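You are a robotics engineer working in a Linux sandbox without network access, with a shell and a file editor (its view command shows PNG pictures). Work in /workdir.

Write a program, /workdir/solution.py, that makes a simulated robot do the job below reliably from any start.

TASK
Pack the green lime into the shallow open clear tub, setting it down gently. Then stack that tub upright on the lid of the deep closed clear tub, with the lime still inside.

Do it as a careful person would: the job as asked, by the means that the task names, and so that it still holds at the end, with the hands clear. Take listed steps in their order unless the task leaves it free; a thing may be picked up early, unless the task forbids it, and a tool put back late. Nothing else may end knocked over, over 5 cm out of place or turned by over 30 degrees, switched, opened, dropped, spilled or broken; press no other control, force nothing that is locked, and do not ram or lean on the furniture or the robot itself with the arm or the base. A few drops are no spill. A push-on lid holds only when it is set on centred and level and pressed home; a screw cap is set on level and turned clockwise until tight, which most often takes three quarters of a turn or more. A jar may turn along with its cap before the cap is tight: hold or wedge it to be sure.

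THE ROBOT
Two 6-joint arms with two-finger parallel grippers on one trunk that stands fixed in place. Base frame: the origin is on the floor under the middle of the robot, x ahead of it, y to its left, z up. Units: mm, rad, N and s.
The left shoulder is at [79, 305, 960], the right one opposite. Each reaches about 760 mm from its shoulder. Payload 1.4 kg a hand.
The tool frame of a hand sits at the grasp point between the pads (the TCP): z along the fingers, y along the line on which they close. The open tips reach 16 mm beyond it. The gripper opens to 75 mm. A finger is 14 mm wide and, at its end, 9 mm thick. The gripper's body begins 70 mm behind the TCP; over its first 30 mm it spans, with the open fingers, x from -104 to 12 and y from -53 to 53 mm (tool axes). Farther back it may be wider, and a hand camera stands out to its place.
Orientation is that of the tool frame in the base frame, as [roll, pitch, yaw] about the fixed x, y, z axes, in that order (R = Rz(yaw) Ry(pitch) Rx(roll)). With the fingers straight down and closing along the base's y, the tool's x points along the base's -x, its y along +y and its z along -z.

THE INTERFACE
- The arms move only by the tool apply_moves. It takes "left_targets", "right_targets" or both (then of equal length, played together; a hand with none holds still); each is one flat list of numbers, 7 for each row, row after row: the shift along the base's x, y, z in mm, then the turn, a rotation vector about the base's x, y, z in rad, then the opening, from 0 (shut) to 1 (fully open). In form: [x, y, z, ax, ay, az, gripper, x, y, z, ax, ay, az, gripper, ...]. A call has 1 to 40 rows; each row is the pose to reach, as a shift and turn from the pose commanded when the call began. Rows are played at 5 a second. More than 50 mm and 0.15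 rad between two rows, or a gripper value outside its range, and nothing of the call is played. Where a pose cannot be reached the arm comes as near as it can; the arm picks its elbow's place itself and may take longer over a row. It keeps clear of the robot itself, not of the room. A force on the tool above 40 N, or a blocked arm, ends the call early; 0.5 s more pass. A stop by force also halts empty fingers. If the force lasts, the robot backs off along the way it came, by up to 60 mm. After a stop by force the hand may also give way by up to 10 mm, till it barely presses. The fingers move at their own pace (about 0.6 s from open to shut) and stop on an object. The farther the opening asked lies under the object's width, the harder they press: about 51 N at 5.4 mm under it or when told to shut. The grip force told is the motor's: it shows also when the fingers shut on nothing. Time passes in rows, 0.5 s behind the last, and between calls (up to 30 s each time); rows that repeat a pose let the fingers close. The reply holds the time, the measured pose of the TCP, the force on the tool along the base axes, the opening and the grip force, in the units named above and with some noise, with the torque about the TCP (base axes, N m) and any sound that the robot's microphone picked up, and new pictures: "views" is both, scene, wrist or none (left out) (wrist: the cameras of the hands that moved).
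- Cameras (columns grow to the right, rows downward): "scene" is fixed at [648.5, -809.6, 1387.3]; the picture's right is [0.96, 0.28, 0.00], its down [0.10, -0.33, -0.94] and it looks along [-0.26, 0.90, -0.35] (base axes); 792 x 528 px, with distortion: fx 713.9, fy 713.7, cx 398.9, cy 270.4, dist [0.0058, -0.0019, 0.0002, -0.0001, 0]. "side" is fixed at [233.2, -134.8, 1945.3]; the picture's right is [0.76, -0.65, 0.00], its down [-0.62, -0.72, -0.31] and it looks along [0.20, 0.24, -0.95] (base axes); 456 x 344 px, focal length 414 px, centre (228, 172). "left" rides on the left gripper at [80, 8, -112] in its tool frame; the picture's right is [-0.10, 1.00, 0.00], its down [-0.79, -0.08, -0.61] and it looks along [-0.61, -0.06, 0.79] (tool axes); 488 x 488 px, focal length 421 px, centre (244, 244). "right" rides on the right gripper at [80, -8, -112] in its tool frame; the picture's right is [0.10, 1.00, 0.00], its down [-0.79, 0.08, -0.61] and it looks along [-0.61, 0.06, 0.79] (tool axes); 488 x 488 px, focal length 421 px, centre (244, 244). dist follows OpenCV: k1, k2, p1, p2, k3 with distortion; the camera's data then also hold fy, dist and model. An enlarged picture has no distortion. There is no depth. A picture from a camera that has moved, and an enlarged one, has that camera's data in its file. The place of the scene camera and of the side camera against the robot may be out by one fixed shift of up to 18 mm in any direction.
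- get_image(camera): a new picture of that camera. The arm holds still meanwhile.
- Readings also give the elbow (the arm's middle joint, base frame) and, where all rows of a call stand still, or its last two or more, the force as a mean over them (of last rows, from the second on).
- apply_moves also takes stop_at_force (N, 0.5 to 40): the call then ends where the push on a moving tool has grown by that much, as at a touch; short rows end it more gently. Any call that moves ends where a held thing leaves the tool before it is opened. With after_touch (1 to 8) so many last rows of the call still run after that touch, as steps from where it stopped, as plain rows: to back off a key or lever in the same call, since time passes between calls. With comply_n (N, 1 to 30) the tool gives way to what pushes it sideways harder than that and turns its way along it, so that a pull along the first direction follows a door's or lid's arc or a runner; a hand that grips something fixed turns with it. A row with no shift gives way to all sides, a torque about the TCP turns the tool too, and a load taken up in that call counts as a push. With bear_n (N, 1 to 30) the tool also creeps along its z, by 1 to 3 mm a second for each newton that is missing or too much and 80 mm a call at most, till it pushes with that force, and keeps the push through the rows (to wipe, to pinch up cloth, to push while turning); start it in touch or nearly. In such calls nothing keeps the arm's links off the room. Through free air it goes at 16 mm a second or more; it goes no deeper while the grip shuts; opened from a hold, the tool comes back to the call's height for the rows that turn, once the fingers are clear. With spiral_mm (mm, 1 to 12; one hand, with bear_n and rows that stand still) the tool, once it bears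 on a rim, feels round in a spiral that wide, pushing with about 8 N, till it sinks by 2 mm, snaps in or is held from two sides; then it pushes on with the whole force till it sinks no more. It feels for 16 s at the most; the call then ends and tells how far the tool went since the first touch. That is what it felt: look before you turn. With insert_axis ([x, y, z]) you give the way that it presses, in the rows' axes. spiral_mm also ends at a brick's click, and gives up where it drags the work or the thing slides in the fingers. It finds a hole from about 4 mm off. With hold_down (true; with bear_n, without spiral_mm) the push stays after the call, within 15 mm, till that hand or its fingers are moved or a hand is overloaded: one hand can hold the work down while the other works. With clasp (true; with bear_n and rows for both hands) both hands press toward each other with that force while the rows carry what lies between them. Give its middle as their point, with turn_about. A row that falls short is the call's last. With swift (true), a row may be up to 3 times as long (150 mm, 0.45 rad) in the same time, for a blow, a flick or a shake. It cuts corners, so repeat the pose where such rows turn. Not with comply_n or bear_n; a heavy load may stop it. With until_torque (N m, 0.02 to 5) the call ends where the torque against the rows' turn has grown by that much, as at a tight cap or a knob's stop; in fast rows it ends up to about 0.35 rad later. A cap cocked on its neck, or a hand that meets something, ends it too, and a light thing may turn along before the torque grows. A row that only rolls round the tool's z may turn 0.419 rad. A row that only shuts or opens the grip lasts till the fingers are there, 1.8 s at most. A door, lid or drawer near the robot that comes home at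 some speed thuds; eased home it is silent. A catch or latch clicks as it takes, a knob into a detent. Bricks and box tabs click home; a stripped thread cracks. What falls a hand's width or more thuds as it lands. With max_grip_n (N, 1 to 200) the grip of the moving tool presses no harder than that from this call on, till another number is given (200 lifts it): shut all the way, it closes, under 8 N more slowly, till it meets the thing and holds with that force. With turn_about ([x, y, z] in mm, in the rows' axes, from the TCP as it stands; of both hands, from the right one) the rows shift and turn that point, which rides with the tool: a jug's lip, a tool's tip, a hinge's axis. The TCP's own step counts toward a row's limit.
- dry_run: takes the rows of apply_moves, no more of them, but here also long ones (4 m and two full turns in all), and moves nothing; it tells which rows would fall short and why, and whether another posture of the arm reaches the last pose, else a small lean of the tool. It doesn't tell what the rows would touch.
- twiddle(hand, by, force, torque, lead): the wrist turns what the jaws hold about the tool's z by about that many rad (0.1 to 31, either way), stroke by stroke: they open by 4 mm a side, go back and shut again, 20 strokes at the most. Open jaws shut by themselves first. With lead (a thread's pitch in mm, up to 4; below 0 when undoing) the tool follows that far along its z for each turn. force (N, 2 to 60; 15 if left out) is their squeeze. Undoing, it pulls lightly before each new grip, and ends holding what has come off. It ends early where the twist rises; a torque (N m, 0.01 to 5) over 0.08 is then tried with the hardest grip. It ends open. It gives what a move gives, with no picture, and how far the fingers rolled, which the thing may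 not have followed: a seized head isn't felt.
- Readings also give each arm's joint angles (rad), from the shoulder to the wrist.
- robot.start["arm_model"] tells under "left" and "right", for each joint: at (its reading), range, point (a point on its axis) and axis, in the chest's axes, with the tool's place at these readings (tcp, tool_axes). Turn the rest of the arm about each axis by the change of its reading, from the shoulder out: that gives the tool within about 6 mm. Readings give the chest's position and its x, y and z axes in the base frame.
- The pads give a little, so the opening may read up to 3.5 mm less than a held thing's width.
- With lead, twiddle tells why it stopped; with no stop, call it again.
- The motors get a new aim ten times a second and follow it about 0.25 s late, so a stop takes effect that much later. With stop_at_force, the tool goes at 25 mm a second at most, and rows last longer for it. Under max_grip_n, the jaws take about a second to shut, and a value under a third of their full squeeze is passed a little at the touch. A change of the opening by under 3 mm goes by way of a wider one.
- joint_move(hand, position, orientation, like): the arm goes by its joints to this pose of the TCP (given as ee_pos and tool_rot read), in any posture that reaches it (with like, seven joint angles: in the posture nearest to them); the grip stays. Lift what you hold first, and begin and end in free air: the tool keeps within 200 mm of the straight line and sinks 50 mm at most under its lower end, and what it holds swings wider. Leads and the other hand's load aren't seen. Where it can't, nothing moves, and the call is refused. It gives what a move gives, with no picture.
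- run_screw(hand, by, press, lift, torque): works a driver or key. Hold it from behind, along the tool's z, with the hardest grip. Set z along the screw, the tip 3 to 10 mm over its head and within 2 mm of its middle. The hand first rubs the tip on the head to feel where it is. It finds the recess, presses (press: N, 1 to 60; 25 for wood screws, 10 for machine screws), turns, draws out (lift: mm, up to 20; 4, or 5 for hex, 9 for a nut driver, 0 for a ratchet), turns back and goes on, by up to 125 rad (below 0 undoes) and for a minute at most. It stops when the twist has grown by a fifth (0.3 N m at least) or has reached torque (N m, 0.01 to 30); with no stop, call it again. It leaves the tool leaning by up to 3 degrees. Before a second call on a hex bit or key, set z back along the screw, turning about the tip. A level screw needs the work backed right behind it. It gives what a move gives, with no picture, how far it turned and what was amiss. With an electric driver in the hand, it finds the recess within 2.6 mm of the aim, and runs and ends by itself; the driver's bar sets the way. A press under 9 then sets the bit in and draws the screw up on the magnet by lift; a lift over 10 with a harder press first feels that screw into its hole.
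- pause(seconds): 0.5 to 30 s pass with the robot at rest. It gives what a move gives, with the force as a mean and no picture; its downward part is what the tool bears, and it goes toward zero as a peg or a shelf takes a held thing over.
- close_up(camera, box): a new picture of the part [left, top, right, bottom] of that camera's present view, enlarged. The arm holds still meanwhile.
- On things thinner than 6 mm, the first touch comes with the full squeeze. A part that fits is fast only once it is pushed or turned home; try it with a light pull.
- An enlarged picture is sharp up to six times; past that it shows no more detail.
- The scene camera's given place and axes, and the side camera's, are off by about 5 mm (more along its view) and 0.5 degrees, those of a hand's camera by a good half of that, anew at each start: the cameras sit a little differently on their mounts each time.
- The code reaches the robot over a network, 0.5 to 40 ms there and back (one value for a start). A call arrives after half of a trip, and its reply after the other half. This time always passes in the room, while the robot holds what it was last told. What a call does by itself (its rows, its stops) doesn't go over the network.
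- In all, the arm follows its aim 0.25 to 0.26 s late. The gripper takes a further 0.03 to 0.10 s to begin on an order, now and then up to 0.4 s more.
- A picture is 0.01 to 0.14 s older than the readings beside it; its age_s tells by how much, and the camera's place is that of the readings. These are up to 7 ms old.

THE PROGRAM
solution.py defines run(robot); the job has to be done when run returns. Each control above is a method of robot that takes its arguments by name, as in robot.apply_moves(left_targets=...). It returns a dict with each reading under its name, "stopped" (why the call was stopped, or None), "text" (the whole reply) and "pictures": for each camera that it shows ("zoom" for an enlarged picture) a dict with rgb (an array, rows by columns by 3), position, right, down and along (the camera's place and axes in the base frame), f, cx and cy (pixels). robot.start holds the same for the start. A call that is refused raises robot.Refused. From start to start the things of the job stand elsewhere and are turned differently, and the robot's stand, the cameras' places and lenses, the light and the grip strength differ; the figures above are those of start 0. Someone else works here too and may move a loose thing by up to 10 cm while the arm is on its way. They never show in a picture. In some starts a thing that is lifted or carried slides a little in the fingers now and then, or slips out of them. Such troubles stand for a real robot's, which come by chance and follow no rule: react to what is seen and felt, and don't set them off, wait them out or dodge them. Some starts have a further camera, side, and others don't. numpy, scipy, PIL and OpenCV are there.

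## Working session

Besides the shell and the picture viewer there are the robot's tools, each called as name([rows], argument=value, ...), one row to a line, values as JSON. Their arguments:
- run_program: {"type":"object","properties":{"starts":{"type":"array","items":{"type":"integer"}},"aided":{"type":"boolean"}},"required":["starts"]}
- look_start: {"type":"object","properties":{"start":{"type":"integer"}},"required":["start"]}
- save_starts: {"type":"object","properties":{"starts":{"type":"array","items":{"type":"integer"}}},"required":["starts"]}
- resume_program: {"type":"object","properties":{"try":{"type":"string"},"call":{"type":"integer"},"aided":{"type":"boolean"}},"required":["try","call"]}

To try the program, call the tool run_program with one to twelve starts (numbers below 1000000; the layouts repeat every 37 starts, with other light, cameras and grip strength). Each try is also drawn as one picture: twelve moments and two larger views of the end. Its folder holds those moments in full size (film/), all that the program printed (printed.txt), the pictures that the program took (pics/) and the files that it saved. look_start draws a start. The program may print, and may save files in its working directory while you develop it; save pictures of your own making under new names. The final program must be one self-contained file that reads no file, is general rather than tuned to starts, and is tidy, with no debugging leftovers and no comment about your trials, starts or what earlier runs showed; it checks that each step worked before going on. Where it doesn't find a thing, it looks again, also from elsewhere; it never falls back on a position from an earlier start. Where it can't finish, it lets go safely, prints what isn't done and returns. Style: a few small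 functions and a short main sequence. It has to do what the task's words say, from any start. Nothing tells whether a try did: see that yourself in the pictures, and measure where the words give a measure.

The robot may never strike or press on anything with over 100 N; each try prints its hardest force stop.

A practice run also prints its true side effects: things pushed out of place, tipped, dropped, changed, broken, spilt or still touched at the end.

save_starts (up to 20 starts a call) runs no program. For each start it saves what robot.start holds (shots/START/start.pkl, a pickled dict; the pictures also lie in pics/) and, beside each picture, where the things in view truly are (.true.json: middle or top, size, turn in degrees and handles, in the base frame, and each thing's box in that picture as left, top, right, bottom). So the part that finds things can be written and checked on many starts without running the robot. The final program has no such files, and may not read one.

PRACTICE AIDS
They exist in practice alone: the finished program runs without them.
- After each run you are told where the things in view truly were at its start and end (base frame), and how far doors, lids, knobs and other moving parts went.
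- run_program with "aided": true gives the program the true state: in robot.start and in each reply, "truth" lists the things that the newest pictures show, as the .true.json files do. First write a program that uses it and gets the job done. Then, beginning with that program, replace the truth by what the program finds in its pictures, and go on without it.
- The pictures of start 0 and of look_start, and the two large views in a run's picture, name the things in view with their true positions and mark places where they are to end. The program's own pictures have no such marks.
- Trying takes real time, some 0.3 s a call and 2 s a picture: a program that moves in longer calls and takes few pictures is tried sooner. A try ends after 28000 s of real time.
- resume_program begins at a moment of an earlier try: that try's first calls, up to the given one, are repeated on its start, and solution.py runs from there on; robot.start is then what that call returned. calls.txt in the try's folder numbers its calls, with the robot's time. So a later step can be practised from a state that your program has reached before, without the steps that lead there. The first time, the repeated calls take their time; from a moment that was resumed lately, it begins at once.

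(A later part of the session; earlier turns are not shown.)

```bash
cd /workdir; ls runs | tail -15; cmp solution.py old/final_v4.py && echo same; wc -l solution.py; cat runs/033_start1004/printed.txt
```

```text
032_start75
032_start76
032_start77
033_start1001
033_start1002
033_start1003
033_start1004
033_start1005
033_start1006
033_start1007
033_start1008
033_start1009
033_start1010
033_start1011
033_start1012
same
963 solution.py
Trouble: the tub slid in the fingers.
Done: the lime lies in the shallow tub, and that stands on the lid of the deep one.
```

View /workdir/runs/033_start1004/film.png

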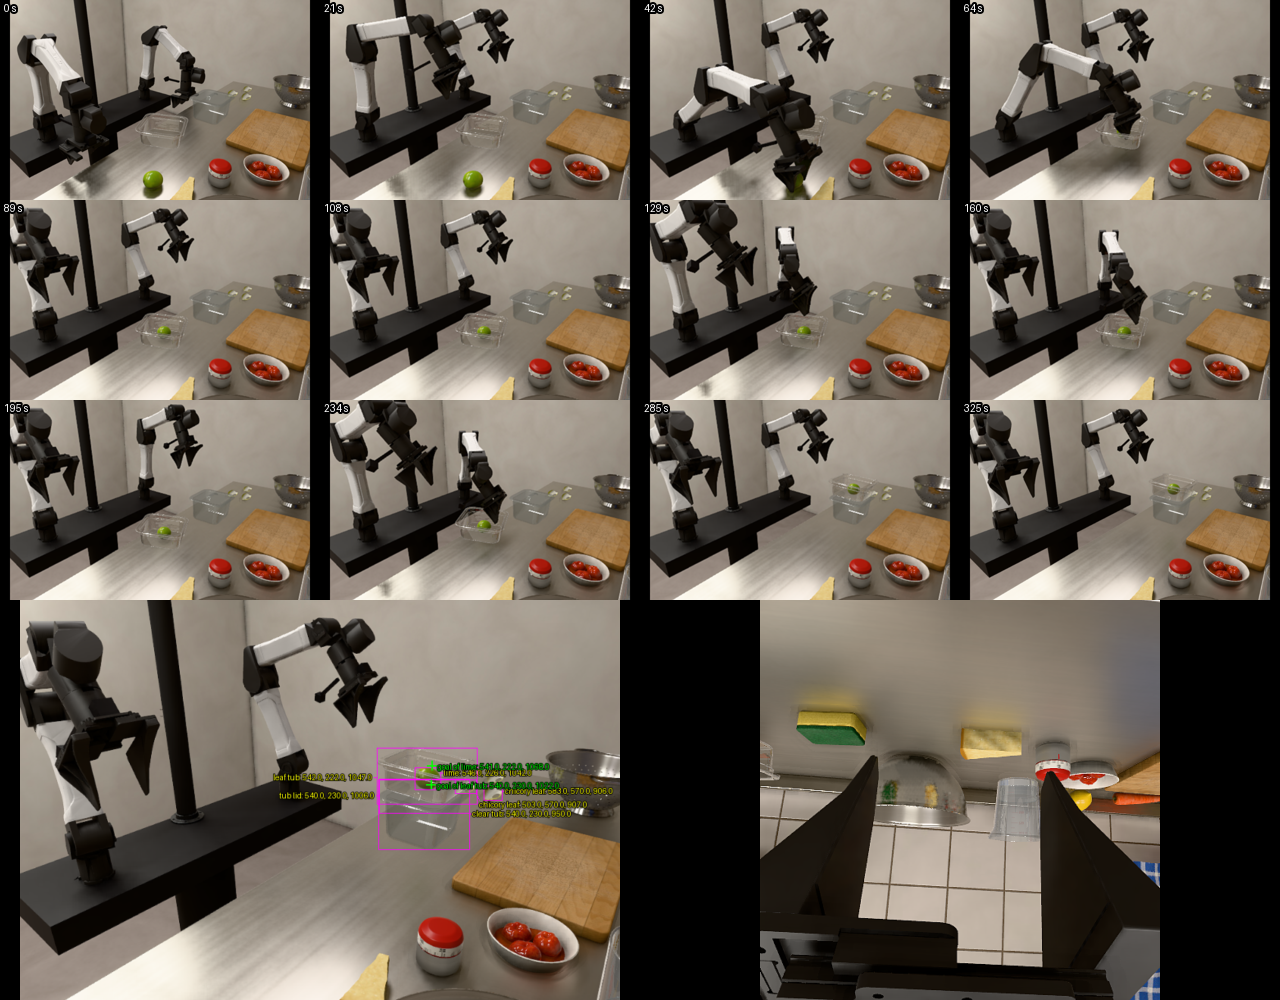

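```bash
cd /workdir; sed -n 1,500p solution.py
```

```text
"""Put the lime into the shallow tub, then stack that tub on the lid of the deep one.

Each round looks at how things stand with the hand cameras and takes the next step, so a step that
went wrong is simply made again. Poses are 4 x 4 matrices in the base frame, lengths are in mm.
"""
from contextlib import suppress
from itertools import product

import cv2
import numpy as np
from numpy.linalg import inv
from scipy.spatial.transform import Rotation

UP = np.array([0.0, 0.0, 1.0])
COUNTER = 900.0

JOINTS = [0, 1, 3, 4, 5, 6]
JOINT_LAG = np.array([4, 11.5, 7.5, 6, 6.5, 5]) / 1000    # rad that friction holds each joint back
MOST_SAG = 0.05                                           # rad by which a joint gives way to its load
EASY_POSTURE = np.array([0, 0.5, 1.4, 0.5, 1.57, 0])
EASE_ROWS, REST_ROWS = 4, 7                               # rows to speed up or slow down; to let the swing die out
LEAST_ELBOW = 0.25                                        # rad short of a stretched arm


class Trouble(Exception):
    """A step did not work."""


class DeadEnd(Trouble):
    """A step did not work, and more tries are not likely to help."""


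# ---------------------------------------------------------------- geometry

def turn(axis, degrees):
    return Rotation.from_euler(axis, degrees, degrees=True).as_matrix()


def from_rotvec(vector):
    return Rotation.from_rotvec(vector).as_matrix()


def to_rotvec(matrix):
    return Rotation.from_matrix(matrix).as_rotvec()


def frame(position, rotation=np.eye(3)):
    pose = np.eye(4)
    pose[:3, :3], pose[:3, 3] = rotation, position
    return pose


def standing(x, y, yaw=-90):
    """A pose on the counter."""
    return frame([x, y, COUNTER], turn('z', yaw))


def shifted(pose, shift):
    return frame(pose[:3, 3] + shift, pose[:3, :3])


def apply(pose, points):
    return points @ pose[:3, :3].T + pose[:3, 3]


def backed(pose, distance):
    """The tool drawn back along its fingers."""
    return shifted(pose, -distance * pose[:3, 2])


def apart(first, second):
    return np.linalg.norm((first - second)[:3, 3])


def angle(first, second):
    return np.degrees(np.linalg.norm(to_rotvec(first[:3, :3] @ second[:3, :3].T)))


def unit(vector):
    return vector / np.linalg.norm(vector)


def heading(vector):
    return np.degrees(np.arctan2(vector[1], vector[0]))


def slant(pose):
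    return np.degrees(np.arccos(min(1.0, pose[2, 2])))


def pointing(azimuth, tilt):
    """Tool axes with the fingers swung from straight down toward the azimuth."""
    return turn('z', azimuth) @ turn('y', -tilt) @ np.diag([-1.0, 1.0, -1.0])


def between(first, last, step):
    """Poses along the straight way, at most step mm (or the like in angle) apart."""
    shift, spin = last[:3, 3] - first[:3, 3], to_rotvec(last[:3, :3] @ first[:3, :3].T)
    count = int(max(np.linalg.norm(shift), 330 * np.linalg.norm(spin)) / step) + 1
    return [frame(first[:3, 3] + part * shift, from_rotvec(part * spin) @ first[:3, :3])
            for part in np.arange(1, count + 1) / count]


# ---------------------------------------------------------------- arms

def wrist_axes(axes):
    return np.array([axes[4], axes[5], np.cross(axes[4], axes[5])])


class Arm:
    """One arm: its kinematics, its camera, and moves that allow for the friction in its joints."""

    def __init__(self, robot, side):
        model, chest = robot.start['arm_model'][side], np.array(robot.start['chest position'])
        self.robot, self.side, self.reading = robot, side, robot.start
        self.zero, self.limits = np.array(model['at'])[JOINTS], np.array(model['range'])[JOINTS]
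        self.points = np.array(model['point'])[JOINTS] + chest
        self.axes = np.array([unit(axis) for axis in np.array(model['axis'])[JOINTS]])
        self.tool = frame(model['tcp'] + chest, from_rotvec(to_rotvec(np.transpose(model['tool_axes']))))
        self.command, self.lead, self.flex = self.joints, np.zeros(6), np.zeros(3)
        self.opening, self.view = 1.0, None

    @property
    def joints(self):
        return np.array(self.reading[self.side + '_joint angles'])[JOINTS]

    @property
    def pose(self):
        return self.forward(self.joints)[0]

    @property
    def gap(self):
        return self.reading[self.side + '_finger_gap']

    @property
    def holding(self):
        return self.opening == 0 and self.gap > 5

    def chain(self, joints):
        """The tool's pose as the motors have it, and a point and the direction of each joint's axis."""
        link, points, axes = np.eye(4), [], []
        spins = from_rotvec(self.axes * (joints - self.zero)[:, None])
        for spin, point, axis in zip(spins, self.points, self.axes):
            points.append(apply(link, point))
            axes.append(link[:3, :3] @ axis)
            link = link @ frame(point - spin @ point, spin)
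        return link @ self.tool, np.array(points), np.array(axes)

    def forward(self, joints):
        """The same, with the tool turned by the flex that was seen in the wrist."""
        pose, points, axes = self.chain(joints)
        return frame(pose[:3, 3], from_rotvec(self.flex @ wrist_axes(axes)) @ pose[:3, :3]), points, axes

    def solve(self, pose, joints=EASY_POSTURE):
        """Joint angles for the pose, and how far (rad) they keep from their limits."""
        for _ in range(25):
            now, points, axes = self.forward(joints)
            error = np.r_[pose[:3, 3] - now[:3, 3], 200 * to_rotvec(pose[:3, :3] @ now[:3, :3].T)]
            if np.linalg.norm(error) < 0.1:
                room = min((joints - self.limits[:, 0]).min(), (self.limits[:, 1] - joints).min())
                return joints, min(room, (joints[2] - LEAST_ELBOW) / 2)
            jacobian = np.vstack([np.cross(axes, now[:3, 3] - points).T, 200 * axes.T])
            step = np.linalg.solve(jacobian.T @ jacobian + 30 * np.eye(6), jacobian.T @ error)
            joints = joints + step * min(1.0, 0.5 / np.abs(step).max())
        return joints, -1.0

    def send(self, rows, **options):
        """Play rows of shift, turn and opening; return what cut them short, if anything did."""
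        try:
            self.reading = self.robot.apply_moves(**{self.side + '_targets': np.ravel(rows).tolist()}, **options)
            fell_short = 'out of reach' in self.reading['text']
            cut = self.reading['stopped'] or ('a pose is out of reach' if fell_short else None)
        except self.robot.Refused as refusal:
            cut = str(refusal)
        if cut:
            self.command, self.lead = self.joints, np.zeros(6)
        return cut

    def play(self, way):
        """Ease through joint angles, each aimed past by the lag and by the present sag, and come to rest."""
        sag, poses = np.clip(self.command - self.lead - self.joints, -MOST_SAG, MOST_SAG), [self.chain(self.command)[0]]
        padded = np.array([self.joints] * EASE_ROWS + way + way[-1:] * (EASE_ROWS + REST_ROWS))
        way = [padded[at:at + EASE_ROWS].mean(0) for at in range(len(padded) - EASE_ROWS)]
        for last, aim in zip(way, way[1:]):
            self.lead = np.clip(self.lead + 10 * (aim - last), -JOINT_LAG, JOINT_LAG)
            self.command = np.clip(aim + self.lead + sag, *self.limits.T)
            self.command[2] = max(self.command[2], LEAST_ELBOW)
            poses += between(poses[-1], self.chain(self.command)[0], 46)
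        for at in range(0, len(poses) - 1, 40):
            origin, *part = poses[at:at + 41]
            cut = self.send([(*(pose - origin)[:3, 3], *to_rotvec(pose[:3, :3] @ origin[:3, :3].T), self.opening)
                             for pose in part])
            if cut:
                raise Trouble(cut)
        if apart(self.pose, self.forward(way[-1])[0]) > 40:
            raise Trouble(f'the {self.side} hand did not get there')

    def reaching(self, pose, give=60):
        """The pose, with the fingers swung outward by as many degrees as it takes to reach it, up to give."""
        outward = unit(np.cross(pose[:3, 3] - self.points[0], UP))
        for swing in range(0, give + 1, 2):
            easier = frame(pose[:3, 3], from_rotvec(np.radians(swing) * outward) @ pose[:3, :3])
            if self.solve(easier)[1] > (0.04 if swing else 0.01):
                return easier
        raise Trouble(f'the {self.side} hand cannot reach that far')

    def move(self, *poses, step=28, give=60):
        """Go through the poses, step mm a row; the way is straight as far as the joints allow."""
        way, poses = [self.joints], [self.reaching(pose, give) for pose in poses]
        for first, last in zip((self.pose, *poses), poses):
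            stations = [self.solve(pose, way[-1]) for pose in between(first, last, 60)[:-1]]
            for aim in [joints for joints, room in stations if room > 0.03] + [self.solve(last)[0]]:
                count = len(between(self.forward(way[-1])[0], self.forward(aim)[0], step))
                way += list(np.linspace(way[-1], aim, count + 1)[1:])
        self.play(way[1:])

    def facing(self, position, tilt=30):
        """A pose at the position with the fingers pointing down and away from the shoulder."""
        return self.reaching(frame(position, pointing(heading(position - self.points[0]), tilt)))

    def grip(self, gap, rows=5, **options):
        """Shut the fingers (gap 0), or open them steadily to the gap."""
        self.opening = min(gap / 75, 1.0)
        for _ in range(3):
            steps = np.linspace(min(self.gap / 75, self.opening), self.opening, rows + 1)[1:]
            cut = self.send([(0, 0, 0, 0, 0, 0, step) for step in steps], **options)
            if not cut and self.gap > 75 * self.opening - 4:
                break

    def look(self, box=None):
        """A picture from the hand's camera, or an enlarged part of one, placed by the corrected pose."""
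        reply = self.robot.close_up(camera=self.side, box=box) if box else self.robot.get_image(camera=self.side)
        read = frame(self.reading[self.side + '_ee_pos'],
                     Rotation.from_euler('xyz', self.reading[self.side + '_tool_rot']).as_matrix())
        return Picture(reply['pictures']['zoom' if box else self.side], self.pose @ inv(read))

    def level(self, tub):
        """Correct the hand's pose, and its last view's, so that the tub in that view stands flat on the counter."""
        pose, _, axes = self.forward(self.joints)
        fix = frame(pose[:3, 3], from_rotvec(np.cross(tub[:3, 2], UP))) @ frame(-pose[:3, 3])
        rise, wrist = (COUNTER - (fix @ tub)[2, 3]) * UP, wrist_axes(axes)
        self.flex = to_rotvec(fix[:3, :3] @ from_rotvec(self.flex @ wrist)) @ inv(wrist)
        self.tool, self.points = shifted(self.tool, rise), self.points + rise
        self.view.pose = shifted(fix @ self.view.pose, rise)
        return shifted(fix @ tub, rise)


# ---------------------------------------------------------------- seeing

TUB_HALF = np.array([88.0, 81.0])      # both tubs, over the rim
LIME_WIDTH = 46.4
DIRECTIONS = np.arange(24) * np.pi / 12


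class Picture:
    """An image and the pose of its camera. Pixels are complex numbers: column + 1j * row."""

    def __init__(self, data, fix):
        self.rgb, self.f, self.middle = data['rgb'].astype(np.float32), data['f'], data['cx'] + 1j * data['cy']
        self.pose = fix @ frame(data['position'], np.transpose([data['right'], data['down'], data['along']]))

    @property
    def eye(self):
        return self.pose[:3, 3]

    def project(self, points):
        x, y, depth = np.moveaxis((points - self.eye) @ self.pose[:3, :3], -1, 0)
        return self.middle + self.f * (x + 1j * y) / np.maximum(depth, 1)

    def rays(self, pixels):
        slope = (pixels - self.middle) / self.f
        return np.c_[slope.real, slope.imag, np.ones(len(slope))] @ self.pose[:3, :3].T

    def box(self, point, size):
        """The square part of the picture that shows size mm round the point."""
        pixel = self.project(point)
        half = int(min(self.f * size / np.linalg.norm(point - self.eye), len(self.rgb) - 8) / 2)
        left, top = (int(np.clip(v - half, 0, len(self.rgb) - 2 * half)) for v in (pixel.real, pixel.imag))
        return [left, top, left + 2 * half, top + 2 * half]

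    def on_plane(self, point, base, height):
        """Where the line of sight to the point lies so high over the pose base."""
        first, last = apply(inv(base), np.array([self.eye, point]))[:, 2]
        return self.eye + (point - self.eye) * (height - first) / (last - first)


def ring(inset, radius, height):
    """Points and tangents of a rounded rectangle that lies so far inside a tub's rim."""
    points, tangents = [], []
    along, arc = np.linspace(-0.9, 0.9, 10), np.exp(1j * np.radians([11, 34, 56, 79]))
    for side in range(4):
        a, b = np.roll(TUB_HALF, side) - inset - radius
        points += list(np.r_[a + radius + 1j * b * along, a + 1j * b + radius * arc] * 1j ** side)
        tangents += list(np.r_[0 * along + 1j, 1j * arc] * 1j ** side)
    return np.array([[(p.real, p.imag, height) for p in points], [(t.real, t.imag, 0) for t in tangents]])


class Shallow:
    """The open tub shows as four bright lines."""
    name, samples, least_scores = 'shallow tub', 224, (0.24, 0.28)
    rings = np.hstack([ring(0.7, 28.5, 64.2), ring(10.6, 26, 64.6), ring(10.9, 25.5, 49.4), ring(18.7, 23.6, 2.5)])

    @classmethod
    def outline(cls, eye):
        return cls.rings

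    @staticmethod
    def edges(rgb, scale):
        sigma = max(0.8, 0.85 * scale)
        grey = cv2.GaussianBlur(np.log((rgb.mean(2) + 15) / (275 - rgb.mean(2))), (0, 0), sigma)
        xx, xy, yy = (cv2.Sobel(grey, -1, *order) * sigma ** 2 / 4 for order in ((2, 0), (1, 1), (0, 2)))
        across = [-(np.sin(a) ** 2 * xx - np.sin(2 * a) * xy + np.cos(a) ** 2 * yy) for a in DIRECTIONS]
        ridge = np.maximum([c - 2 * np.abs(xx + yy + c) for c in across], 0, dtype=np.float32)
        return ridge / (ridge + 0.05)


class Deep:
    """The closed tub is milky: its silhouette is bluer than what lies behind it."""
    name, samples, least_scores = 'deep tub', 128, (0.28, 0.35)
    lid, neck, foot = ring(0, 37, 100), ring(14.4, 23, 89), ring(20.6, 23, 7)

    @classmethod
    def outline(cls, eye):
        bearings = np.angle(((cls.neck[0] - eye) @ [1, 1j, 0]) / (-eye @ [1, 1j, 0]))
        parts = [cls.foot[:, np.cross(eye - cls.foot[0], cls.foot[1])[:, 2] > 0]]
        for corner, sense in ((bearings.argmin(), 1), (bearings.argmax(), -1)):
            wall = cls.neck[0, corner] - cls.foot[0, corner]
            parts.append([cls.foot[0, corner] + np.outer(np.linspace(0.1, 0.7, 8), wall), [sense * unit(wall)] * 8])
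        body = np.hstack(parts)
        at_lid = eye + (body[0] - eye) * (100 - eye[2]) / (body[0, :, 2:] - eye[2])
        return np.hstack([cls.lid, body[:, (np.abs(at_lid[:, :2]) > TUB_HALF - 3).any(1)]])

    @staticmethod
    def edges(rgb, scale):
        sigma = max(1.2, 1.3 * scale)
        tint = cv2.GaussianBlur(np.log((rgb[..., 2] + 15) / (rgb[..., 0] + 15)), (0, 0), sigma)
        x, y = (cv2.Sobel(tint, -1, *order) * sigma / 8 for order in ((1, 0), (0, 1)))
        step = np.maximum([np.sin(a) * x - np.cos(a) * y - 1.5 * np.abs(np.cos(a) * x + np.sin(a) * y)
                           for a in DIRECTIONS], 0, dtype=np.float32)
        return step / (step + 0.02)


def sample(maps, pixels, directions):
    """The edge strength at the pixels for lines that run in these directions; none outside the picture."""
    layer = np.rint(np.angle(directions) * 12 / np.pi).astype(int) % len(maps)
    row = np.clip(np.rint(pixels.imag).astype(int), 0, maps.shape[1] - 1)
    column = np.clip(np.rint(pixels.real).astype(int), 0, maps.shape[2] - 1)
    return maps[layer, row, column]


def fit_outlines(picture, shape, maps, poses, scale):
    """Pull the outline onto the nearest edges from each of the poses; return (score, pose) for each."""
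    outlines = [shape.outline(apply(inv(pose), picture.eye)) for pose in poses]
    outlines = np.array([line[:, np.linspace(0, line.shape[1] - 1, shape.samples).astype(int)] for line in outlines])
    poses, offsets = np.array(poses), np.linspace(-2.5, 2.5, 21)
    axes = picture.pose[:3, :3].T
    for reach in (4, 4, 3, 3, 2, 2, 1.5, 1.5, 1, 1):
        levers, tangents = np.einsum('nij,nkpj->knpi', poses[:, :3, :3], outlines)
        points = levers + poses[:, None, :3, 3]
        pixels = picture.project(points)
        along = picture.project(points + tangents) - pixels
        normal = 1j * along / np.maximum(np.abs(along), 1e-9)
        strength = sample(maps, pixels[..., None] + normal[..., None] * offsets * reach * scale, along[..., None])
        pull = strength ** 2 * np.exp(-offsets ** 2 / 2)
        weight = pull.max(-1, keepdims=True)
        peak = pull * (pull > 0.7 * weight) + 1e-9
        miss = reach * (peak @ offsets) / peak.sum(-1)
        outward = ((pixels - picture.middle) * normal.conj()).real / picture.f
        depth = np.maximum((points - picture.eye) @ axes[2], 1)
        slope = np.stack([normal.real, normal.imag, -outward], -1) @ axes * (picture.f / scale / depth)[..., None]
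        jacobian = np.concatenate([slope, np.cross(levers, slope) / 100], -1)
        weighted = (weight * jacobian).swapaxes(1, 2)
        step = np.linalg.solve(weighted @ jacobian + 0.004 * np.eye(6), weighted @ miss[..., None])[..., 0]
        poses[:, :3, 3] += step[:, :3]
        poses[:, :3, :3] = from_rotvec(step[:, 3:] / 100) @ poses[:, :3, :3]
    return list(zip(strength[..., 10].mean(1) - 2 * (1 - poses[:, 2, 2]), poses))


def likely_poses(picture, shape, maps, guess, spread, yaws, scale):
    """The places on a grid round the guess where the outline lies near most edges."""
    kernel = np.ones((2 * int(2 * scale) + 1,) * 2)
    wide = np.array([cv2.GaussianBlur(cv2.dilate(layer, kernel), (0, 0), 2 * scale) for layer in maps])
    wide[:, [0, -1]] = wide[:, :, [0, -1]] = 0
    grid = np.arange(-spread, spread + 1, 8 if spread > 60 else 5)
    heights = np.linspace(-42, 42, 7) if spread > 60 else np.linspace(-28, 28, 11)
    shifts, found = np.stack(np.meshgrid(grid, grid, heights), -1).reshape(-1, 3), []
    for yaw in yaws:
        pose = guess @ frame(np.zeros(3), turn('z', yaw))
        outline = shape.outline(apply(inv(pose), picture.eye))
        points, tangents = outline[:, ::outline.shape[1] // 55 or 1]
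        pixels = picture.project(apply(pose, points) + shifts[:, None])
        scores = sample(wide, pixels, picture.project(apply(pose, points + tangents) + shifts[:, None]) - pixels).mean(1)
        for _ in range(10):
            best = scores.argmax()
            found.append((scores[best], shifted(pose, shifts[best])))
            scores[np.abs(pixels[:, ::8] - pixels[best, ::8]).max(1) < 6 * scale] = 0
    return [pose for _, pose in sorted(found, key=lambda place: -place[0])[:30]]


def best_fit(picture, shape, maps, poses, scale):
    """Fit from the poses, then again and again from round the best fits; return the best (score, pose)."""
    fits, random = [], np.random.default_rng(0)
    for _ in range(4):
        fits = sorted(fit_outlines(picture, shape, maps, poses, scale) + fits[:1], key=lambda fit: -fit[0])
        poses = [shifted(pose, random.normal(0, 10) * picture.pose[:3, 2])
                 @ frame(random.normal(0, 3, 3), from_rotvec(random.normal(0, 0.05, 3)))
                 for _, pose in fits[:1] * 12 + fits[1:7] * 3]
    return fits[0]


def find_tub(picture, shape, guess, spread):
    """The pose of a tub (origin: the middle of its bottom) within spread mm of the guess, or None."""
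    any_yaw = spread > 40
    scale = picture.f / np.linalg.norm(guess[:3, 3] + 50 * UP - picture.eye)
    maps = shape.edges(picture.rgb, scale)
    maps[:, [0, -1]] = maps[:, :, [0, -1]] = 0
    poses = likely_poses(picture, shape, maps, guess, spread, range(-45, 45, 9) if any_yaw else (-5, 0, 5), scale)
    score, pose = best_fit(picture, shape, maps, poses, scale)
    if any_yaw:
        crosswise = [start @ frame(np.zeros(3), turn('z', 90)) for start in poses + [pose]]
        other_score, other = best_fit(picture, shape, maps, crosswise, scale)
        if other_score > score + 0.025:
            score, pose = other_score, other
    return pose if score > shape.least_scores[spread > 60] else None


def fit_oval(points):
    """The ellipse that most of the points lie on: their share, its middle, and its short and long diameter."""
    def near(oval):
        middle, diameters, angle = oval
        local = (points - middle) @ turn('z', angle)[:2, :2] / np.maximum(diameters, 1e-6)
        return np.abs(2 * np.linalg.norm(local, axis=1) - 1) < 0.04

    random = np.random.default_rng(0)
    on = max((near(cv2.fitEllipseDirect(random.choice(points, 6, replace=False))) for _ in range(80)), key=np.sum)
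    oval = cv2.fitEllipseDirect(points[on] if on.sum() > 6 else points)
    return near(oval).mean(), np.array(oval[0]), *sorted(oval[1])


def green_mask(rgb, least):
    """Where the picture is lime green by at least so much, allowing for its colour cast."""
    lit = np.log(rgb[rgb.mean(2) > 60] + 15)
    red, green, blue = np.moveaxis(np.log(rgb + 15) - 0.7 * np.median(lit - lit[:, 1:2], axis=0), -1, 0)
    mask = (green - blue > least) & (green - red > 0) & (red - blue > 0.4 * least) & (rgb[..., 1] > 25)
    return cv2.morphologyEx(mask.astype(np.uint8), cv2.MORPH_CLOSE, np.ones((9, 9)))


def find_limes(picture):
    """The middles of green, oval things, at the distance where they would be as thick as a lime."""
    rgb = cv2.GaussianBlur(picture.rgb, (0, 0), 1)
    greenness, limes = np.sqrt(np.maximum(rgb[..., 1] - rgb[..., 2], 0) + 10), []
    for least in (0.8, 0.5, 0.3):
        mask = green_mask(rgb, least)
        for contour in cv2.findContours(mask, cv2.RETR_EXTERNAL, cv2.CHAIN_APPROX_NONE)[0]:
            if cv2.contourArea(contour) < 300:
                continue
            filled = cv2.fillPoly(np.zeros_like(mask), [contour], 1)
            _, radius, _, (x, y) = cv2.minMaxLoc(cv2.distanceTransform(filled, cv2.DIST_L2, 5))
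            spokes = x + 1j * y + radius * np.outer(np.exp(2j * np.pi * np.arange(64) / 64), np.linspace(0.6, 1.7, 80))
            profile = cv2.remap(greenness, spokes.real.astype(np.float32), spokes.imag.astype(np.float32),
                                cv2.INTER_LINEAR, borderMode=cv2.BORDER_REPLICATE)
            rays = picture.rays(spokes[np.arange(64), (profile[:, :-4] - profile[:, 4:]).argmax(1) + 2])
            sight = unit(rays.mean(0))
            side = unit(np.cross(sight, picture.pose[:3, 1]))
            across = np.array([side, np.cross(sight, side)])
            share, middle, thin, thick = fit_oval((1000 * rays @ across.T / (rays @ sight)[:, None]).astype(np.float32))
            if share > 0.55 and thick < 1.4 * thin:
                distance = LIME_WIDTH / 2 / np.sin(np.arctan(thin / 2000))
                limes.append((share, picture.eye + distance * unit(sight + middle @ across / 1000)))
    return [lime for _, lime in sorted(limes, key=lambda lime: -lime[0])]


def lime_in(picture, tub):
    """Where on the tub's floor, in its own axes, a green patch of the lime's size lies; None if there is none."""
    radius = picture.f * 26 / np.linalg.norm(apply(tub, LIME_OVER_TUB * UP) - picture.eye)
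    reach = np.arange(-int(1.5 * radius), int(1.5 * radius) + 1)
    ratio = np.hypot(*np.meshgrid(reach, reach)) / radius
    pattern = np.interp(ratio, [0, 0.8, 1.25, 1.5], [1, 1, -0.5, 0])
    green = green_mask(cv2.GaussianBlur(picture.rgb, (0, 0), 1), 0.25).astype(np.float32)
    match = cv2.filter2D(green, -1, pattern / pattern[pattern > 0].sum(), borderType=cv2.BORDER_CONSTANT)
    spots = np.array([(x, y, LIME_OVER_TUB) for x, y in product(range(-52, 53), repeat=2)])
    scores = sample(match[None], picture.project(apply(tub, spots)), 1)
    return spots[scores.argmax()] if scores.max() > 0.5 else None


# ---------------------------------------------------------------- planning

TUB_HEIGHT, LID_HEIGHT = 65.0, 115.0   # the shallow tub; the deep one up to the handle of its lid
WALL_LEAN = 16                         # degrees: fingers leaning so across the wall hold the tub without sag
LIME_OVER_COUNTER, LIME_OVER_TUB = 23.0, 27.0
CAMERA = np.array([80, 0, -112])
# Balls (x, y, z, radius in tool axes) that stand for the gripper's body, its camera and the wrist.
HAND = np.array([(x, y, -82, 14) for x in (0, -92) for y in (-42, 0, 42)]
                + [(30, 0, -128, 10), (55, 0, -126, 10), (86, 0, -124, 24), (-44, 0, -150, 45), (-44, 0, -220, 45)])
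FINGERS = np.array([(x, side * y, z, 12) for side in (-1, 1)
                    for x, y, z in ((0, 24, 4), (0, 29, -35), (-35, 29, -35), (-65, 32, -58))])
OPEN_HAND = np.vstack([HAND, FINGERS * [1, 1.6, 1, 1]])
TUB_SHELL = np.array([(x * (78 - inset), y * (71 - inset), z, 10) for inset, z in ((0, 55), (16, 10))
                      for x, y in ((1, 0), (1, .6), (.9, .9), (.6, 1), (0, 1)) for x in (x, -x) for y in (y, -y)])
```

```bash
cd /workdir; sed -n 501,970p solution.py
```

```text
def clearance(pose, balls, tub, height):
    """The least distance from balls that ride on the pose to the box round a tub."""
    local = apply(inv(tub) @ pose, balls[:, :3])
    outside = np.c_[np.abs(local[:, :2]) - TUB_HALF + 25, local[:, 2] - height]
    sideways = np.linalg.norm(np.maximum(outside[:, :2], 0), axis=1) - 25
    return (np.hypot(np.maximum(sideways, 0), np.maximum(outside[:, 2], 0)) - balls[:, 3]).min()


def viewpoint(arm, target, distance, azimuth=None, off_axis=23, attempt=0):
    """A pose, high over the counter, from which the hand's camera sees the target clear of the fingers."""
    if azimuth is None:
        azimuth = heading(target - arm.points[0])
    azimuth, distance = azimuth + (0, 30, -30)[attempt] * np.sign(arm.points[0, 1]), distance + 40 * attempt
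    options = sorted(product(range(-40, 41, 10), range(40, 76, 5), range(-120, 121, 20), (0, 40, 90)),
                     key=lambda option: np.abs(np.subtract(option, [0, 50, 0, 0])) @ [1, 1.5, 0.12, 0.3])
    for aside, tilt, roll, farther in options:
        sight = pointing(azimuth + aside, tilt)
        axes = sight @ turn('z', roll) @ turn('y', off_axis)
        pose = frame(target - (distance + farther) * sight[:, 2] - axes @ CAMERA, axes)
        if pose[2, 3] > COUNTER + 125 and pose[0, 3] > 250 and arm.solve(pose)[1] > 0.1:
            return pose
    raise Trouble(f'the {arm.side} hand cannot get a view')


def lime_grip(arm, lime, tub):
    """The steepest pose on the lime that the arm can take with its open hand clear of the tub."""
    place = [*lime[:2], COUNTER + LIME_OVER_COUNTER]
    options = sorted(product(range(-40, 41, 20), range(30, 76, 4), range(-90, 91, 15)),
                     key=lambda option: np.abs(option) @ [1, 1, 0.5])
    for room, (aside, tilt, roll) in product((0.2, 0.1), options):
        pose = frame(place, pointing(heading(lime - arm.points[0]) + aside, tilt) @ turn('z', roll))
        if all(clearance(p, OPEN_HAND, tub, TUB_HEIGHT) > 6 and arm.solve(p)[1] > room
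               and (apply(p, OPEN_HAND[:, :3])[:, 2] - OPEN_HAND[:, 3]).min() > COUNTER + 3
               for p in (pose, backed(pose, 35), backed(pose, 70))):
            return pose
    raise Trouble(f'the {arm.side} hand cannot get at the lime')


def can_pack(arm, tub):
    """Whether the hand reaches the middle of the tub without touching its rim."""
    with suppress(Trouble):
        return not on_lid(tub) and clearance(arm.facing(apply(tub, 20 * UP)), HAND, tub, TUB_HEIGHT) > 0
    return False


def wall_grips(lime, choices):
    """Tool poses, in the shallow tub's own axes, that pinch a wall; cheap if deep, near its middle and off the lime."""
    fingers = np.array([(0, y, z) for y in (-24, 24) for z in (12, -4, -20)])
    for wall, azimuth, tilt in product(range(4), (0, 180), [*range(-20, 60, 5), 58]):
        rim = frame(np.zeros(3), turn('z', 90 * wall)) @ frame([0, TUB_HALF[1 - wall % 2] - 6, TUB_HEIGHT - 1])
        axes, found = turn('x', -WALL_LEAN) @ pointing(azimuth, tilt), []
        for aside, depth in product((0, 12, -12, 24, -24), (36, 33, 30, 27, 24)):
            grip = backed(rim @ frame([aside, 0, 0], axes), -depth / np.cos(np.radians(tilt)))
            nudge = 0 if lime is None else max(0, 34 - np.linalg.norm(apply(grip, fingers) - lime, axis=1).min())
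            if clearance(grip, HAND, np.eye(4), TUB_HEIGHT) > 3:
                found.append((abs(aside) / 60 + (36 - depth) / 30 + nudge / 10, aside, grip))
        cheapest = {}
        for cost, aside, grip in sorted(found, key=lambda option: option[0]):
            cheapest.setdefault(aside, (grip, cost))
        yield from list(cheapest.values())[:choices]


def carry_route(tub, goal, pull):
    """Poses of the tub: just off the ground, high enough for the goal and pulled nearer, and over the goal."""
    over = max(goal[2, 3], tub[2, 3]) + 35
    flat = from_rotvec(np.cross(tub[:3, 2], UP)) @ tub[:3, :3]
    return [shifted(tub, 35 * UP), frame([*tub[:2, 3] + pull, over], flat), frame([*goal[:2, 3], over], goal[:3, :3])]


def plan_carry(arm, tub, lime, goals, deep):
    """The best (score, grip, goal, pull) for this arm to take the shallow tub to one of the goals, or None."""
    def margin(poses, joints=EASY_POSTURE):
        worst = 0.7
        for pose in poses:
            joints, room = arm.solve(pose, joints)
            free = min(clearance(pose, HAND, deep, LID_HEIGHT), clearance(pose, FINGERS, deep, LID_HEIGHT - 15),
                       (apply(pose, HAND[:, :3])[:, 2] - HAND[:, 3]).min() - COUNTER)
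            worst = min(worst, room / 0.25, (free - 5) / 25)
            if worst < 0.2:
                break
        return worst

    def handling(pose):
        return margin([pose, backed(pose, 70), backed(pose, 130), shifted(pose, 35 * UP)])

    def hides(place, grip):
        return (place @ grip - place)[1, 3] * np.sign(arm.points[0, 1]) < -35

    plans = []
    for grip, grip_cost in wall_grips(lime, 5 if on_lid(tub) else 1):
        pick = handling(tub @ grip)
        for goal in goals if pick >= 0.2 else []:
            place = 0 if on_lid(goal) and hides(goal, grip) else handling(goal @ grip)
            for pull in ((0, 0), (-30, 0), (-25, 25), (-60, 0), (-50, 50), (-90, 20)) if place >= 0.3 else []:
                route = carry_route(tub, goal, pull)
                way = between(route[0], route[1], 40) + between(route[1], route[2], 80)
                if min(clearance(pose, TUB_SHELL, deep, LID_HEIGHT) for pose in way) < 10:
                    continue
                room = min(pick, place, margin([pose @ grip for pose in way]))
                if room >= 0.2:
                    stretched = arm.solve(shifted(goal @ grip, [20, 0, 10]))[1] < 0.02
                    cost = angle(goal, tub) / 400 + np.hypot(*pull) / 300 + grip_cost + hides(tub, grip) + stretched / 2
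                    plans.append((room - cost, grip, goal, pull))
                if room >= 0.6:
                    break
    return max(plans, key=lambda plan: plan[0], default=None)


def on_lid(tub):
    return tub[2, 3] > COUNTER + LID_HEIGHT / 2


def lid_goals(deep):
    return [deep @ frame(LID_HEIGHT * UP, turn('z', yaw)) for yaw in range(0, 360, 90)]


def choose_carry(arms, tub, lime, deep):
    """An arm and its plan: the first arm's to the lid if the lime is packed, else to a place from where that works."""
    plan = lime is not None and plan_carry(arms[0], tub, lime, lid_goals(deep), deep)
    if plan:
        return arms[0], plan
    beside = [frame(deep[:3, 3] + [-20, -280 * np.sign(deep[1, 3]), 0], turn('z', yaw)) for yaw in range(0, 360, 90)]
    beside = [place for place in beside if plan_carry(arms[0], place, lime, lid_goals(deep), deep)]
    plans = [(arm, plan) for arm in arms if (plan := plan_carry(arm, tub, lime, beside, deep))]
    if not plans:
        raise DeadEnd('no hand can take the shallow tub from where it is')
    return max(plans, key=lambda choice: choice[1][0])


# ---------------------------------------------------------------- finding the things

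LIME_SHARE = 0.3                       # of the weight of the packed tub
FAR = 130                              # mm round a place within which a look finds a thing


def park(arm):
    """Take the empty hand up and back to its own side."""
    if arm.holding:
        set_down(arm, [], arm.gap + 20)
    x, y, z = arm.pose[:3, 3]
    lifted = np.array([min(x, 300) if z < COUNTER else x, y, COUNTER + 125])
    way = [arm.facing(lifted, 14)] if z < COUNTER + 110 else []
    home, arm.opening = frame([300, 1.1 * arm.points[0, 1], COUNTER + 220], pointing(0, 38)), 1.0
    if apart(arm.pose, home) > 25:
        arm.move(*way, home)


def by_distance(arms, point):
    return sorted(arms, key=lambda arm: abs(arm.points[0, 1] - point[1]))


def places(first):
    """Places along the counter to look at, outward from the first."""
    sideways = [first + y for y in (0, -170, 170, -340, 340, -510, 510) if abs(first + y) < 620]
    return [standing(x, y) for part in (sideways[:3], sideways[3:]) for x in (540, 660) for y in part]


def see_tub(arm, shape, guess, distance, spread=FAR, aim=40, attempts=3, level=True, **view):
    """Look for a tub near the guess, if need be from other sides; one on the counter also levels the hand."""
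    for attempt in range(attempts):
        arm.move(viewpoint(arm, guess[:3, 3] + aim * UP, distance, attempt=attempt, **view))
        arm.view = arm.look()
        tub = find_tub(arm.view, shape, guess, spread)
        if tub is not None:
            return arm.level(tub) if level and not on_lid(tub) and slant(tub) < 10 else tub
    raise Trouble(f'the {shape.name} is not where it was expected')


def see_lime(picture, guess):
    """The lime on the counter near the guess, placed by both its size and the counter's height."""
    for lime in find_limes(picture):
        lying = picture.on_plane(lime, frame(COUNTER * UP), LIME_OVER_COUNTER)
        fits = np.linalg.norm(lime - lying) < 0.2 * np.linalg.norm(lime - picture.eye)
        if fits and np.linalg.norm(lying - guess) < 1.5 * FAR:
            return (lime + lying) / 2
    raise Trouble('the lime is not where it was expected')


def search(arms, name, guesses, see):
    """Look at one place after the other, each with the nearer hand, till see(arm, guess) finds the thing."""
    for guess in guesses:
        arm, other = by_distance(arms, guess[:3, 3] - [0, 80, 0])
        with suppress(Trouble):
            park(other)
            return see(arm, guess)
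    raise DeadEnd(f'the {name} was not found')


def survey_deep(arm, guess):
    rough = see_tub(arm, Deep, guess, 420, attempts=2, level=False, off_axis=27)
    return see_tub(arm, Deep, standing(*rough[:2, 3], heading(rough[:3, 0])), 380, off_axis=25)


def survey_shallow(arm, guess):
    tub = see_tub(arm, Shallow, guess, 380, attempts=1)
    if apart(tub, guess) > 70:
        tub = see_tub(arm, Shallow, tub, 330)
    return tub, lime_in(arm.view, tub)


def survey_lime(arm, guess):
    target = guess[:3, 3] + LIME_OVER_COUNTER * UP
    arm.move(viewpoint(arm, target, 400))
    return see_lime(arm.look(), target)


# ---------------------------------------------------------------- letting go

def let_go(arm, gap):
    """Open slowly and draw the hand out backward."""
    arm.grip(gap, 8)
    arm.move(backed(arm.pose, 60), backed(arm.pose, 130), step=14)


def lower(arm, give=60):
    """Sink slowly, step by step, till the hand no longer follows: what it holds has come to rest."""
    for _ in range(40):
        start = arm.pose
        with suppress(Trouble):
            if arm.holding:
                arm.move(shifted(start, -10 * UP), step=4, give=give)
        if arm.pose[2, 3] > start[2, 3] - 4.5:
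            break


def set_down(arm, way, gap, give=60):
    """Take what the hand holds along the way, lower it till it rests, and let go."""
    for pose in way:
        with suppress(Trouble):
            if arm.holding:
                arm.move(pose, step=16, give=give)
    lower(arm, give)
    let_go(arm, gap)


# ---------------------------------------------------------------- packing the lime

def pick_lime(arm, lime, tub):
    """Close in on the lime, looking again on the way, and grip it lightly."""
    for _ in range(4):
        arm.move(viewpoint(arm, lime, 270))
        lime = see_lime(arm.look(), lime)
        grip = lime_grip(arm, lime, tub)
        arm.move(backed(grip, 70))
        lime = see_lime(arm.look(), lime)
        if np.linalg.norm(lime - grip[:3, 3]) < 25:
            break
    else:
        raise Trouble('the lime keeps moving')
    grip = frame(lime, grip[:3, :3])
    try:
        arm.move(backed(grip, 35), grip, step=12)
        arm.grip(0, 7, max_grip_n=12)
        if not 38 < arm.gap < 64:
            raise Trouble('the fingers missed the lime')
    except Trouble:
        let_go(arm, 75)
        raise
    return grip


def held_lime(arm, picture):
    """The lime's middle in the axes of the hand that holds it."""
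    seen = [apply(inv(arm.pose), lime) for lime in find_limes(picture)]
    return next((lime * [1, 0, 1] for lime in seen if np.linalg.norm(lime) < 25), np.zeros(3))


def put_lime(arm, pose):
    """Lower the lime till it touches, which it should at about the pose, and release it there."""
    arm.move(shifted(pose, 30 * UP), step=10)
    arm.move(shifted(pose, 3 * UP), step=4)
    lower(arm)
    if arm.pose[2, 3] > pose[2, 3] + 18:
        raise Trouble('something is under the lime')
    let_go(arm, arm.gap + 12)


def hover_over(arm, tub):
    """Bring the lime over the tub till two views agree on where that is; return the tub and the last picture."""
    for attempt in range(3):
        before, tub = tub, see_tub(arm, Shallow, tub, 350, off_axis=19)
        arm.move(shifted(backed(arm.facing(apply(tub, LIME_OVER_TUB * UP)), 25), 65 * UP), step=20)
        if not arm.holding:
            raise Trouble('the lime slipped out')
        picture = arm.look()
        near = find_tub(picture, Shallow, tub, 15)
        if near is not None:
            near[:3, 3] = picture.on_plane(near[:3, 3], tub, 0)
            if apart(near, tub) < 25:
                return near, picture
        if attempt > 0 and apart(before, tub) < 20:
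            return tub, picture
    raise Trouble('the shallow tub keeps moving')


def pack_lime(arm, lime, tub):
    """Take the lime and set it down in the middle of the tub; if that fails, put it back."""
    grip = pick_lime(arm, lime, tub)
    above = shifted(grip, 115 * UP)
    try:
        arm.move(above, step=20)
        tub, picture = hover_over(arm, tub)
        put_lime(arm, arm.facing(apply(tub, LIME_OVER_TUB * UP)) @ frame(-held_lime(arm, picture)))
    except Trouble:
        if arm.holding:
            lifted = frame([*arm.pose[:2, 3], above[2, 3]], arm.pose[:3, :3])
            set_down(arm, [lifted, above, shifted(grip, 18 * UP)], 75)
        raise


# ---------------------------------------------------------------- moving the shallow tub

def look_on(watcher, shape, guess, spread=FAR):
    """See a tub with the second hand from its own side, well clear of the hand at work."""
    aim = 95 if shape is Deep else 40
    return see_tub(watcher, shape, guess, 440, spread, aim, azimuth=-70 * np.sign(watcher.points[0, 1]))


def watch_tub(watcher, expected, spread=30):
    """The shallow tub near the expected pose in an enlarged picture, and that picture."""
    picture = watcher.look(watcher.view.box(expected[:3, 3] + 10 * UP, 340))
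    tub = find_tub(picture, Shallow, expected, spread)
    if tub is None:
        raise Trouble('the shallow tub is not where it should be')
    return tub, picture


def take_tub(holder, watcher, planned, grip):
    """Pinch the tub's wall; return where the holder and where the watcher have the tub."""
    seen, tub = look_on(watcher, Shallow, planned), see_tub(holder, Shallow, planned, 330)
    if apart(tub, planned) > 45 or apart(tub, seen) > 55 or angle(tub, planned) > 15:
        raise Trouble('the shallow tub has moved')
    holder.opening = 0.6
    try:
        holder.move(backed(tub @ grip, 130), backed(tub @ grip, 70))
        if apart(watch_tub(watcher, seen)[0], seen) > 14:
            raise Trouble('the shallow tub has moved')
        holder.move(tub @ grip, step=12)
        holder.grip(0, max_grip_n=200)
        if not 8 < holder.gap < 18:
            raise Trouble('the fingers missed the wall of the tub')
    except Trouble:
        let_go(holder, 45)
        raise
    return tub, seen


def seat_tub(holder, watcher, tub, lime, deep):
    """Steer the weight of the held tub over the lid's narrow handle and lower it till it sinks no more."""
    deep, lowered_from = look_on(watcher, Deep, deep), np.inf
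    for allowed in np.linspace(2.3, 4.5, 12):
        if not holder.holding:
            raise Trouble('the tub slipped out')
        tub, picture = watch_tub(watcher, tub, 40)
        deep = find_tub(picture, Deep, deep, 15)
        if deep is None:
            raise Trouble('the deep tub is not where it was')
        seen = lime_in(picture, tub)
        lime = lime if seen is None else seen
        goal = min(lid_goals(deep), key=lambda goal: angle(goal, tub)) @ frame(-LIME_SHARE * lime * [1, 1, 0])
        along, across, gap = (tub - goal)[:3, 3] @ deep[:3, :3]
        aligned = abs(across) < allowed and abs(along) < 3 * allowed and slant(inv(goal) @ tub) < allowed + 1.5
        if aligned and lowered_from - tub[2, 3] < 2 and gap < 8:
            return
        start, change = holder.pose, shifted(goal, (min(gap, 0) - 8 if aligned else 9) * UP) @ inv(tub)
        way = [shifted(start, (10 - gap) * UP)] if gap < 4 and not aligned else []
        holder.move(*way, change @ start, step=4 if aligned else 10, give=6)
        tub, lowered_from = holder.pose @ inv(start) @ tub, tub[2, 3] if aligned else np.inf
    raise Trouble('the tub would not settle over the handle')


def carry_tub(holder, watcher, tub, lime, deep, plan):
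    """Take the shallow tub to the plan's goal while the other hand watches; if that fails, put it back."""
    _, grip, goal, pull = plan
    tub, seen = take_tub(holder, watcher, tub, grip)
    route, way_back = carry_route(tub, goal, pull), [shifted(tub, 15 * UP)]
    try:
        holder.move(shifted(tub, 14 * UP) @ grip, step=7, give=8)
        for station in route[:2]:
            holder.move(station @ grip, step=12, give=8)
            expected = holder.pose @ inv(grip)
            held = tub @ inv(seen) @ watch_tub(watcher, seen @ inv(tub) @ expected)[0]
            grip = inv(held) @ holder.pose
            if not holder.holding or apart(held, expected) > 22 or angle(held, expected) > 11:
                raise Trouble('the tub slid in the fingers')
            way_back.insert(0, station)
        if not on_lid(goal):
            park(watcher)
        holder.move(route[2] @ grip, step=20, give=8)
        way_back.insert(0, shifted(route[2], 10 * UP))
        if on_lid(goal):
            seat_tub(holder, watcher, holder.pose @ inv(grip), lime, deep)
    except Trouble:
        with suppress(Trouble):
            park(watcher)
        set_down(holder, [pose @ grip for pose in way_back], 42, give=12)
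        raise
    if on_lid(goal):
        let_go(holder, 42)
    else:
        set_down(holder, [shifted(goal, 15 * UP) @ grip], 42, give=8)


def move_tub(arms, tub, lime, deep):
    """Take the shallow tub onto the lid or, as a first step, to a handier place. Return where it went."""
    holder, plan = choose_carry(by_distance(arms, deep[:3, 3]), tub, lime, deep)
    park(holder)
    carry_tub(holder, next(arm for arm in arms if arm is not holder), tub, lime, deep, plan)
    return plan[2]


def check_stack(arms, tub, deep):
    """See the stack from the side: the deep tub, and whether the shallow one stands level on the middle of its lid."""
    holder, watcher = by_distance(arms, tub[:3, 3])
    park(holder)
    deep = look_on(watcher, Deep, standing(*tub[:2, 3], heading(deep[:3, 0])), 50)
    stack = inv(deep) @ watch_tub(watcher, tub, 50)[0]
    return deep, slant(stack) < 6 and apart(stack, frame(LID_HEIGHT * UP)) < 25


# ---------------------------------------------------------------- the job

def advance(arms, known):
    """See how things stand and take the next step; return True once the job is seen to be done."""
    tub, lime = search(arms, 'shallow tub', known['shallow'] + places(0), survey_shallow)
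    known.update(shallow=[tub], packed=lime is not None)
    if not known['packed']:
        loose = search(arms, 'lime', places(-280), survey_lime)
        arm = by_distance(arms, loose)[0]
        if can_pack(arm, tub):
            pack_lime(arm, loose, tub)
            return False
    if on_lid(tub) and known['deep']:
        deep, stacked = check_stack(arms, tub, known['deep'][0])
        if stacked and known['packed']:
            return True
    else:
        deep = search(arms, 'deep tub', known['deep'] + places(280), survey_deep)
    known.update(deep=[deep], shallow=[tub, lid_goals(deep)[0]])
    known['shallow'].insert(0, move_tub(arms, tub, lime, deep))
    return False


def run(robot):
    arms = [Arm(robot, 'left'), Arm(robot, 'right')]
    known, done, rounds = {'shallow': [], 'deep': [], 'packed': False}, False, 12
    while rounds > 0 and not done:
        rounds -= 1
        try:
            for arm in arms:
                park(arm)
            done = advance(arms, known)
        except (Trouble, robot.Refused, ValueError, cv2.error) as trouble:
            print(f'Trouble: {trouble}.')
            rounds -= 3 * isinstance(trouble, DeadEnd)
    for arm in arms:
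        with suppress(Trouble):
            park(arm)
    if done:
        print('Done: the lime lies in the shallow tub, and that stands on the lid of the deep one.')
    else:
        print('Not done:', 'stacking the tub.' if known['packed'] else 'packing the lime and stacking the tub.')
```

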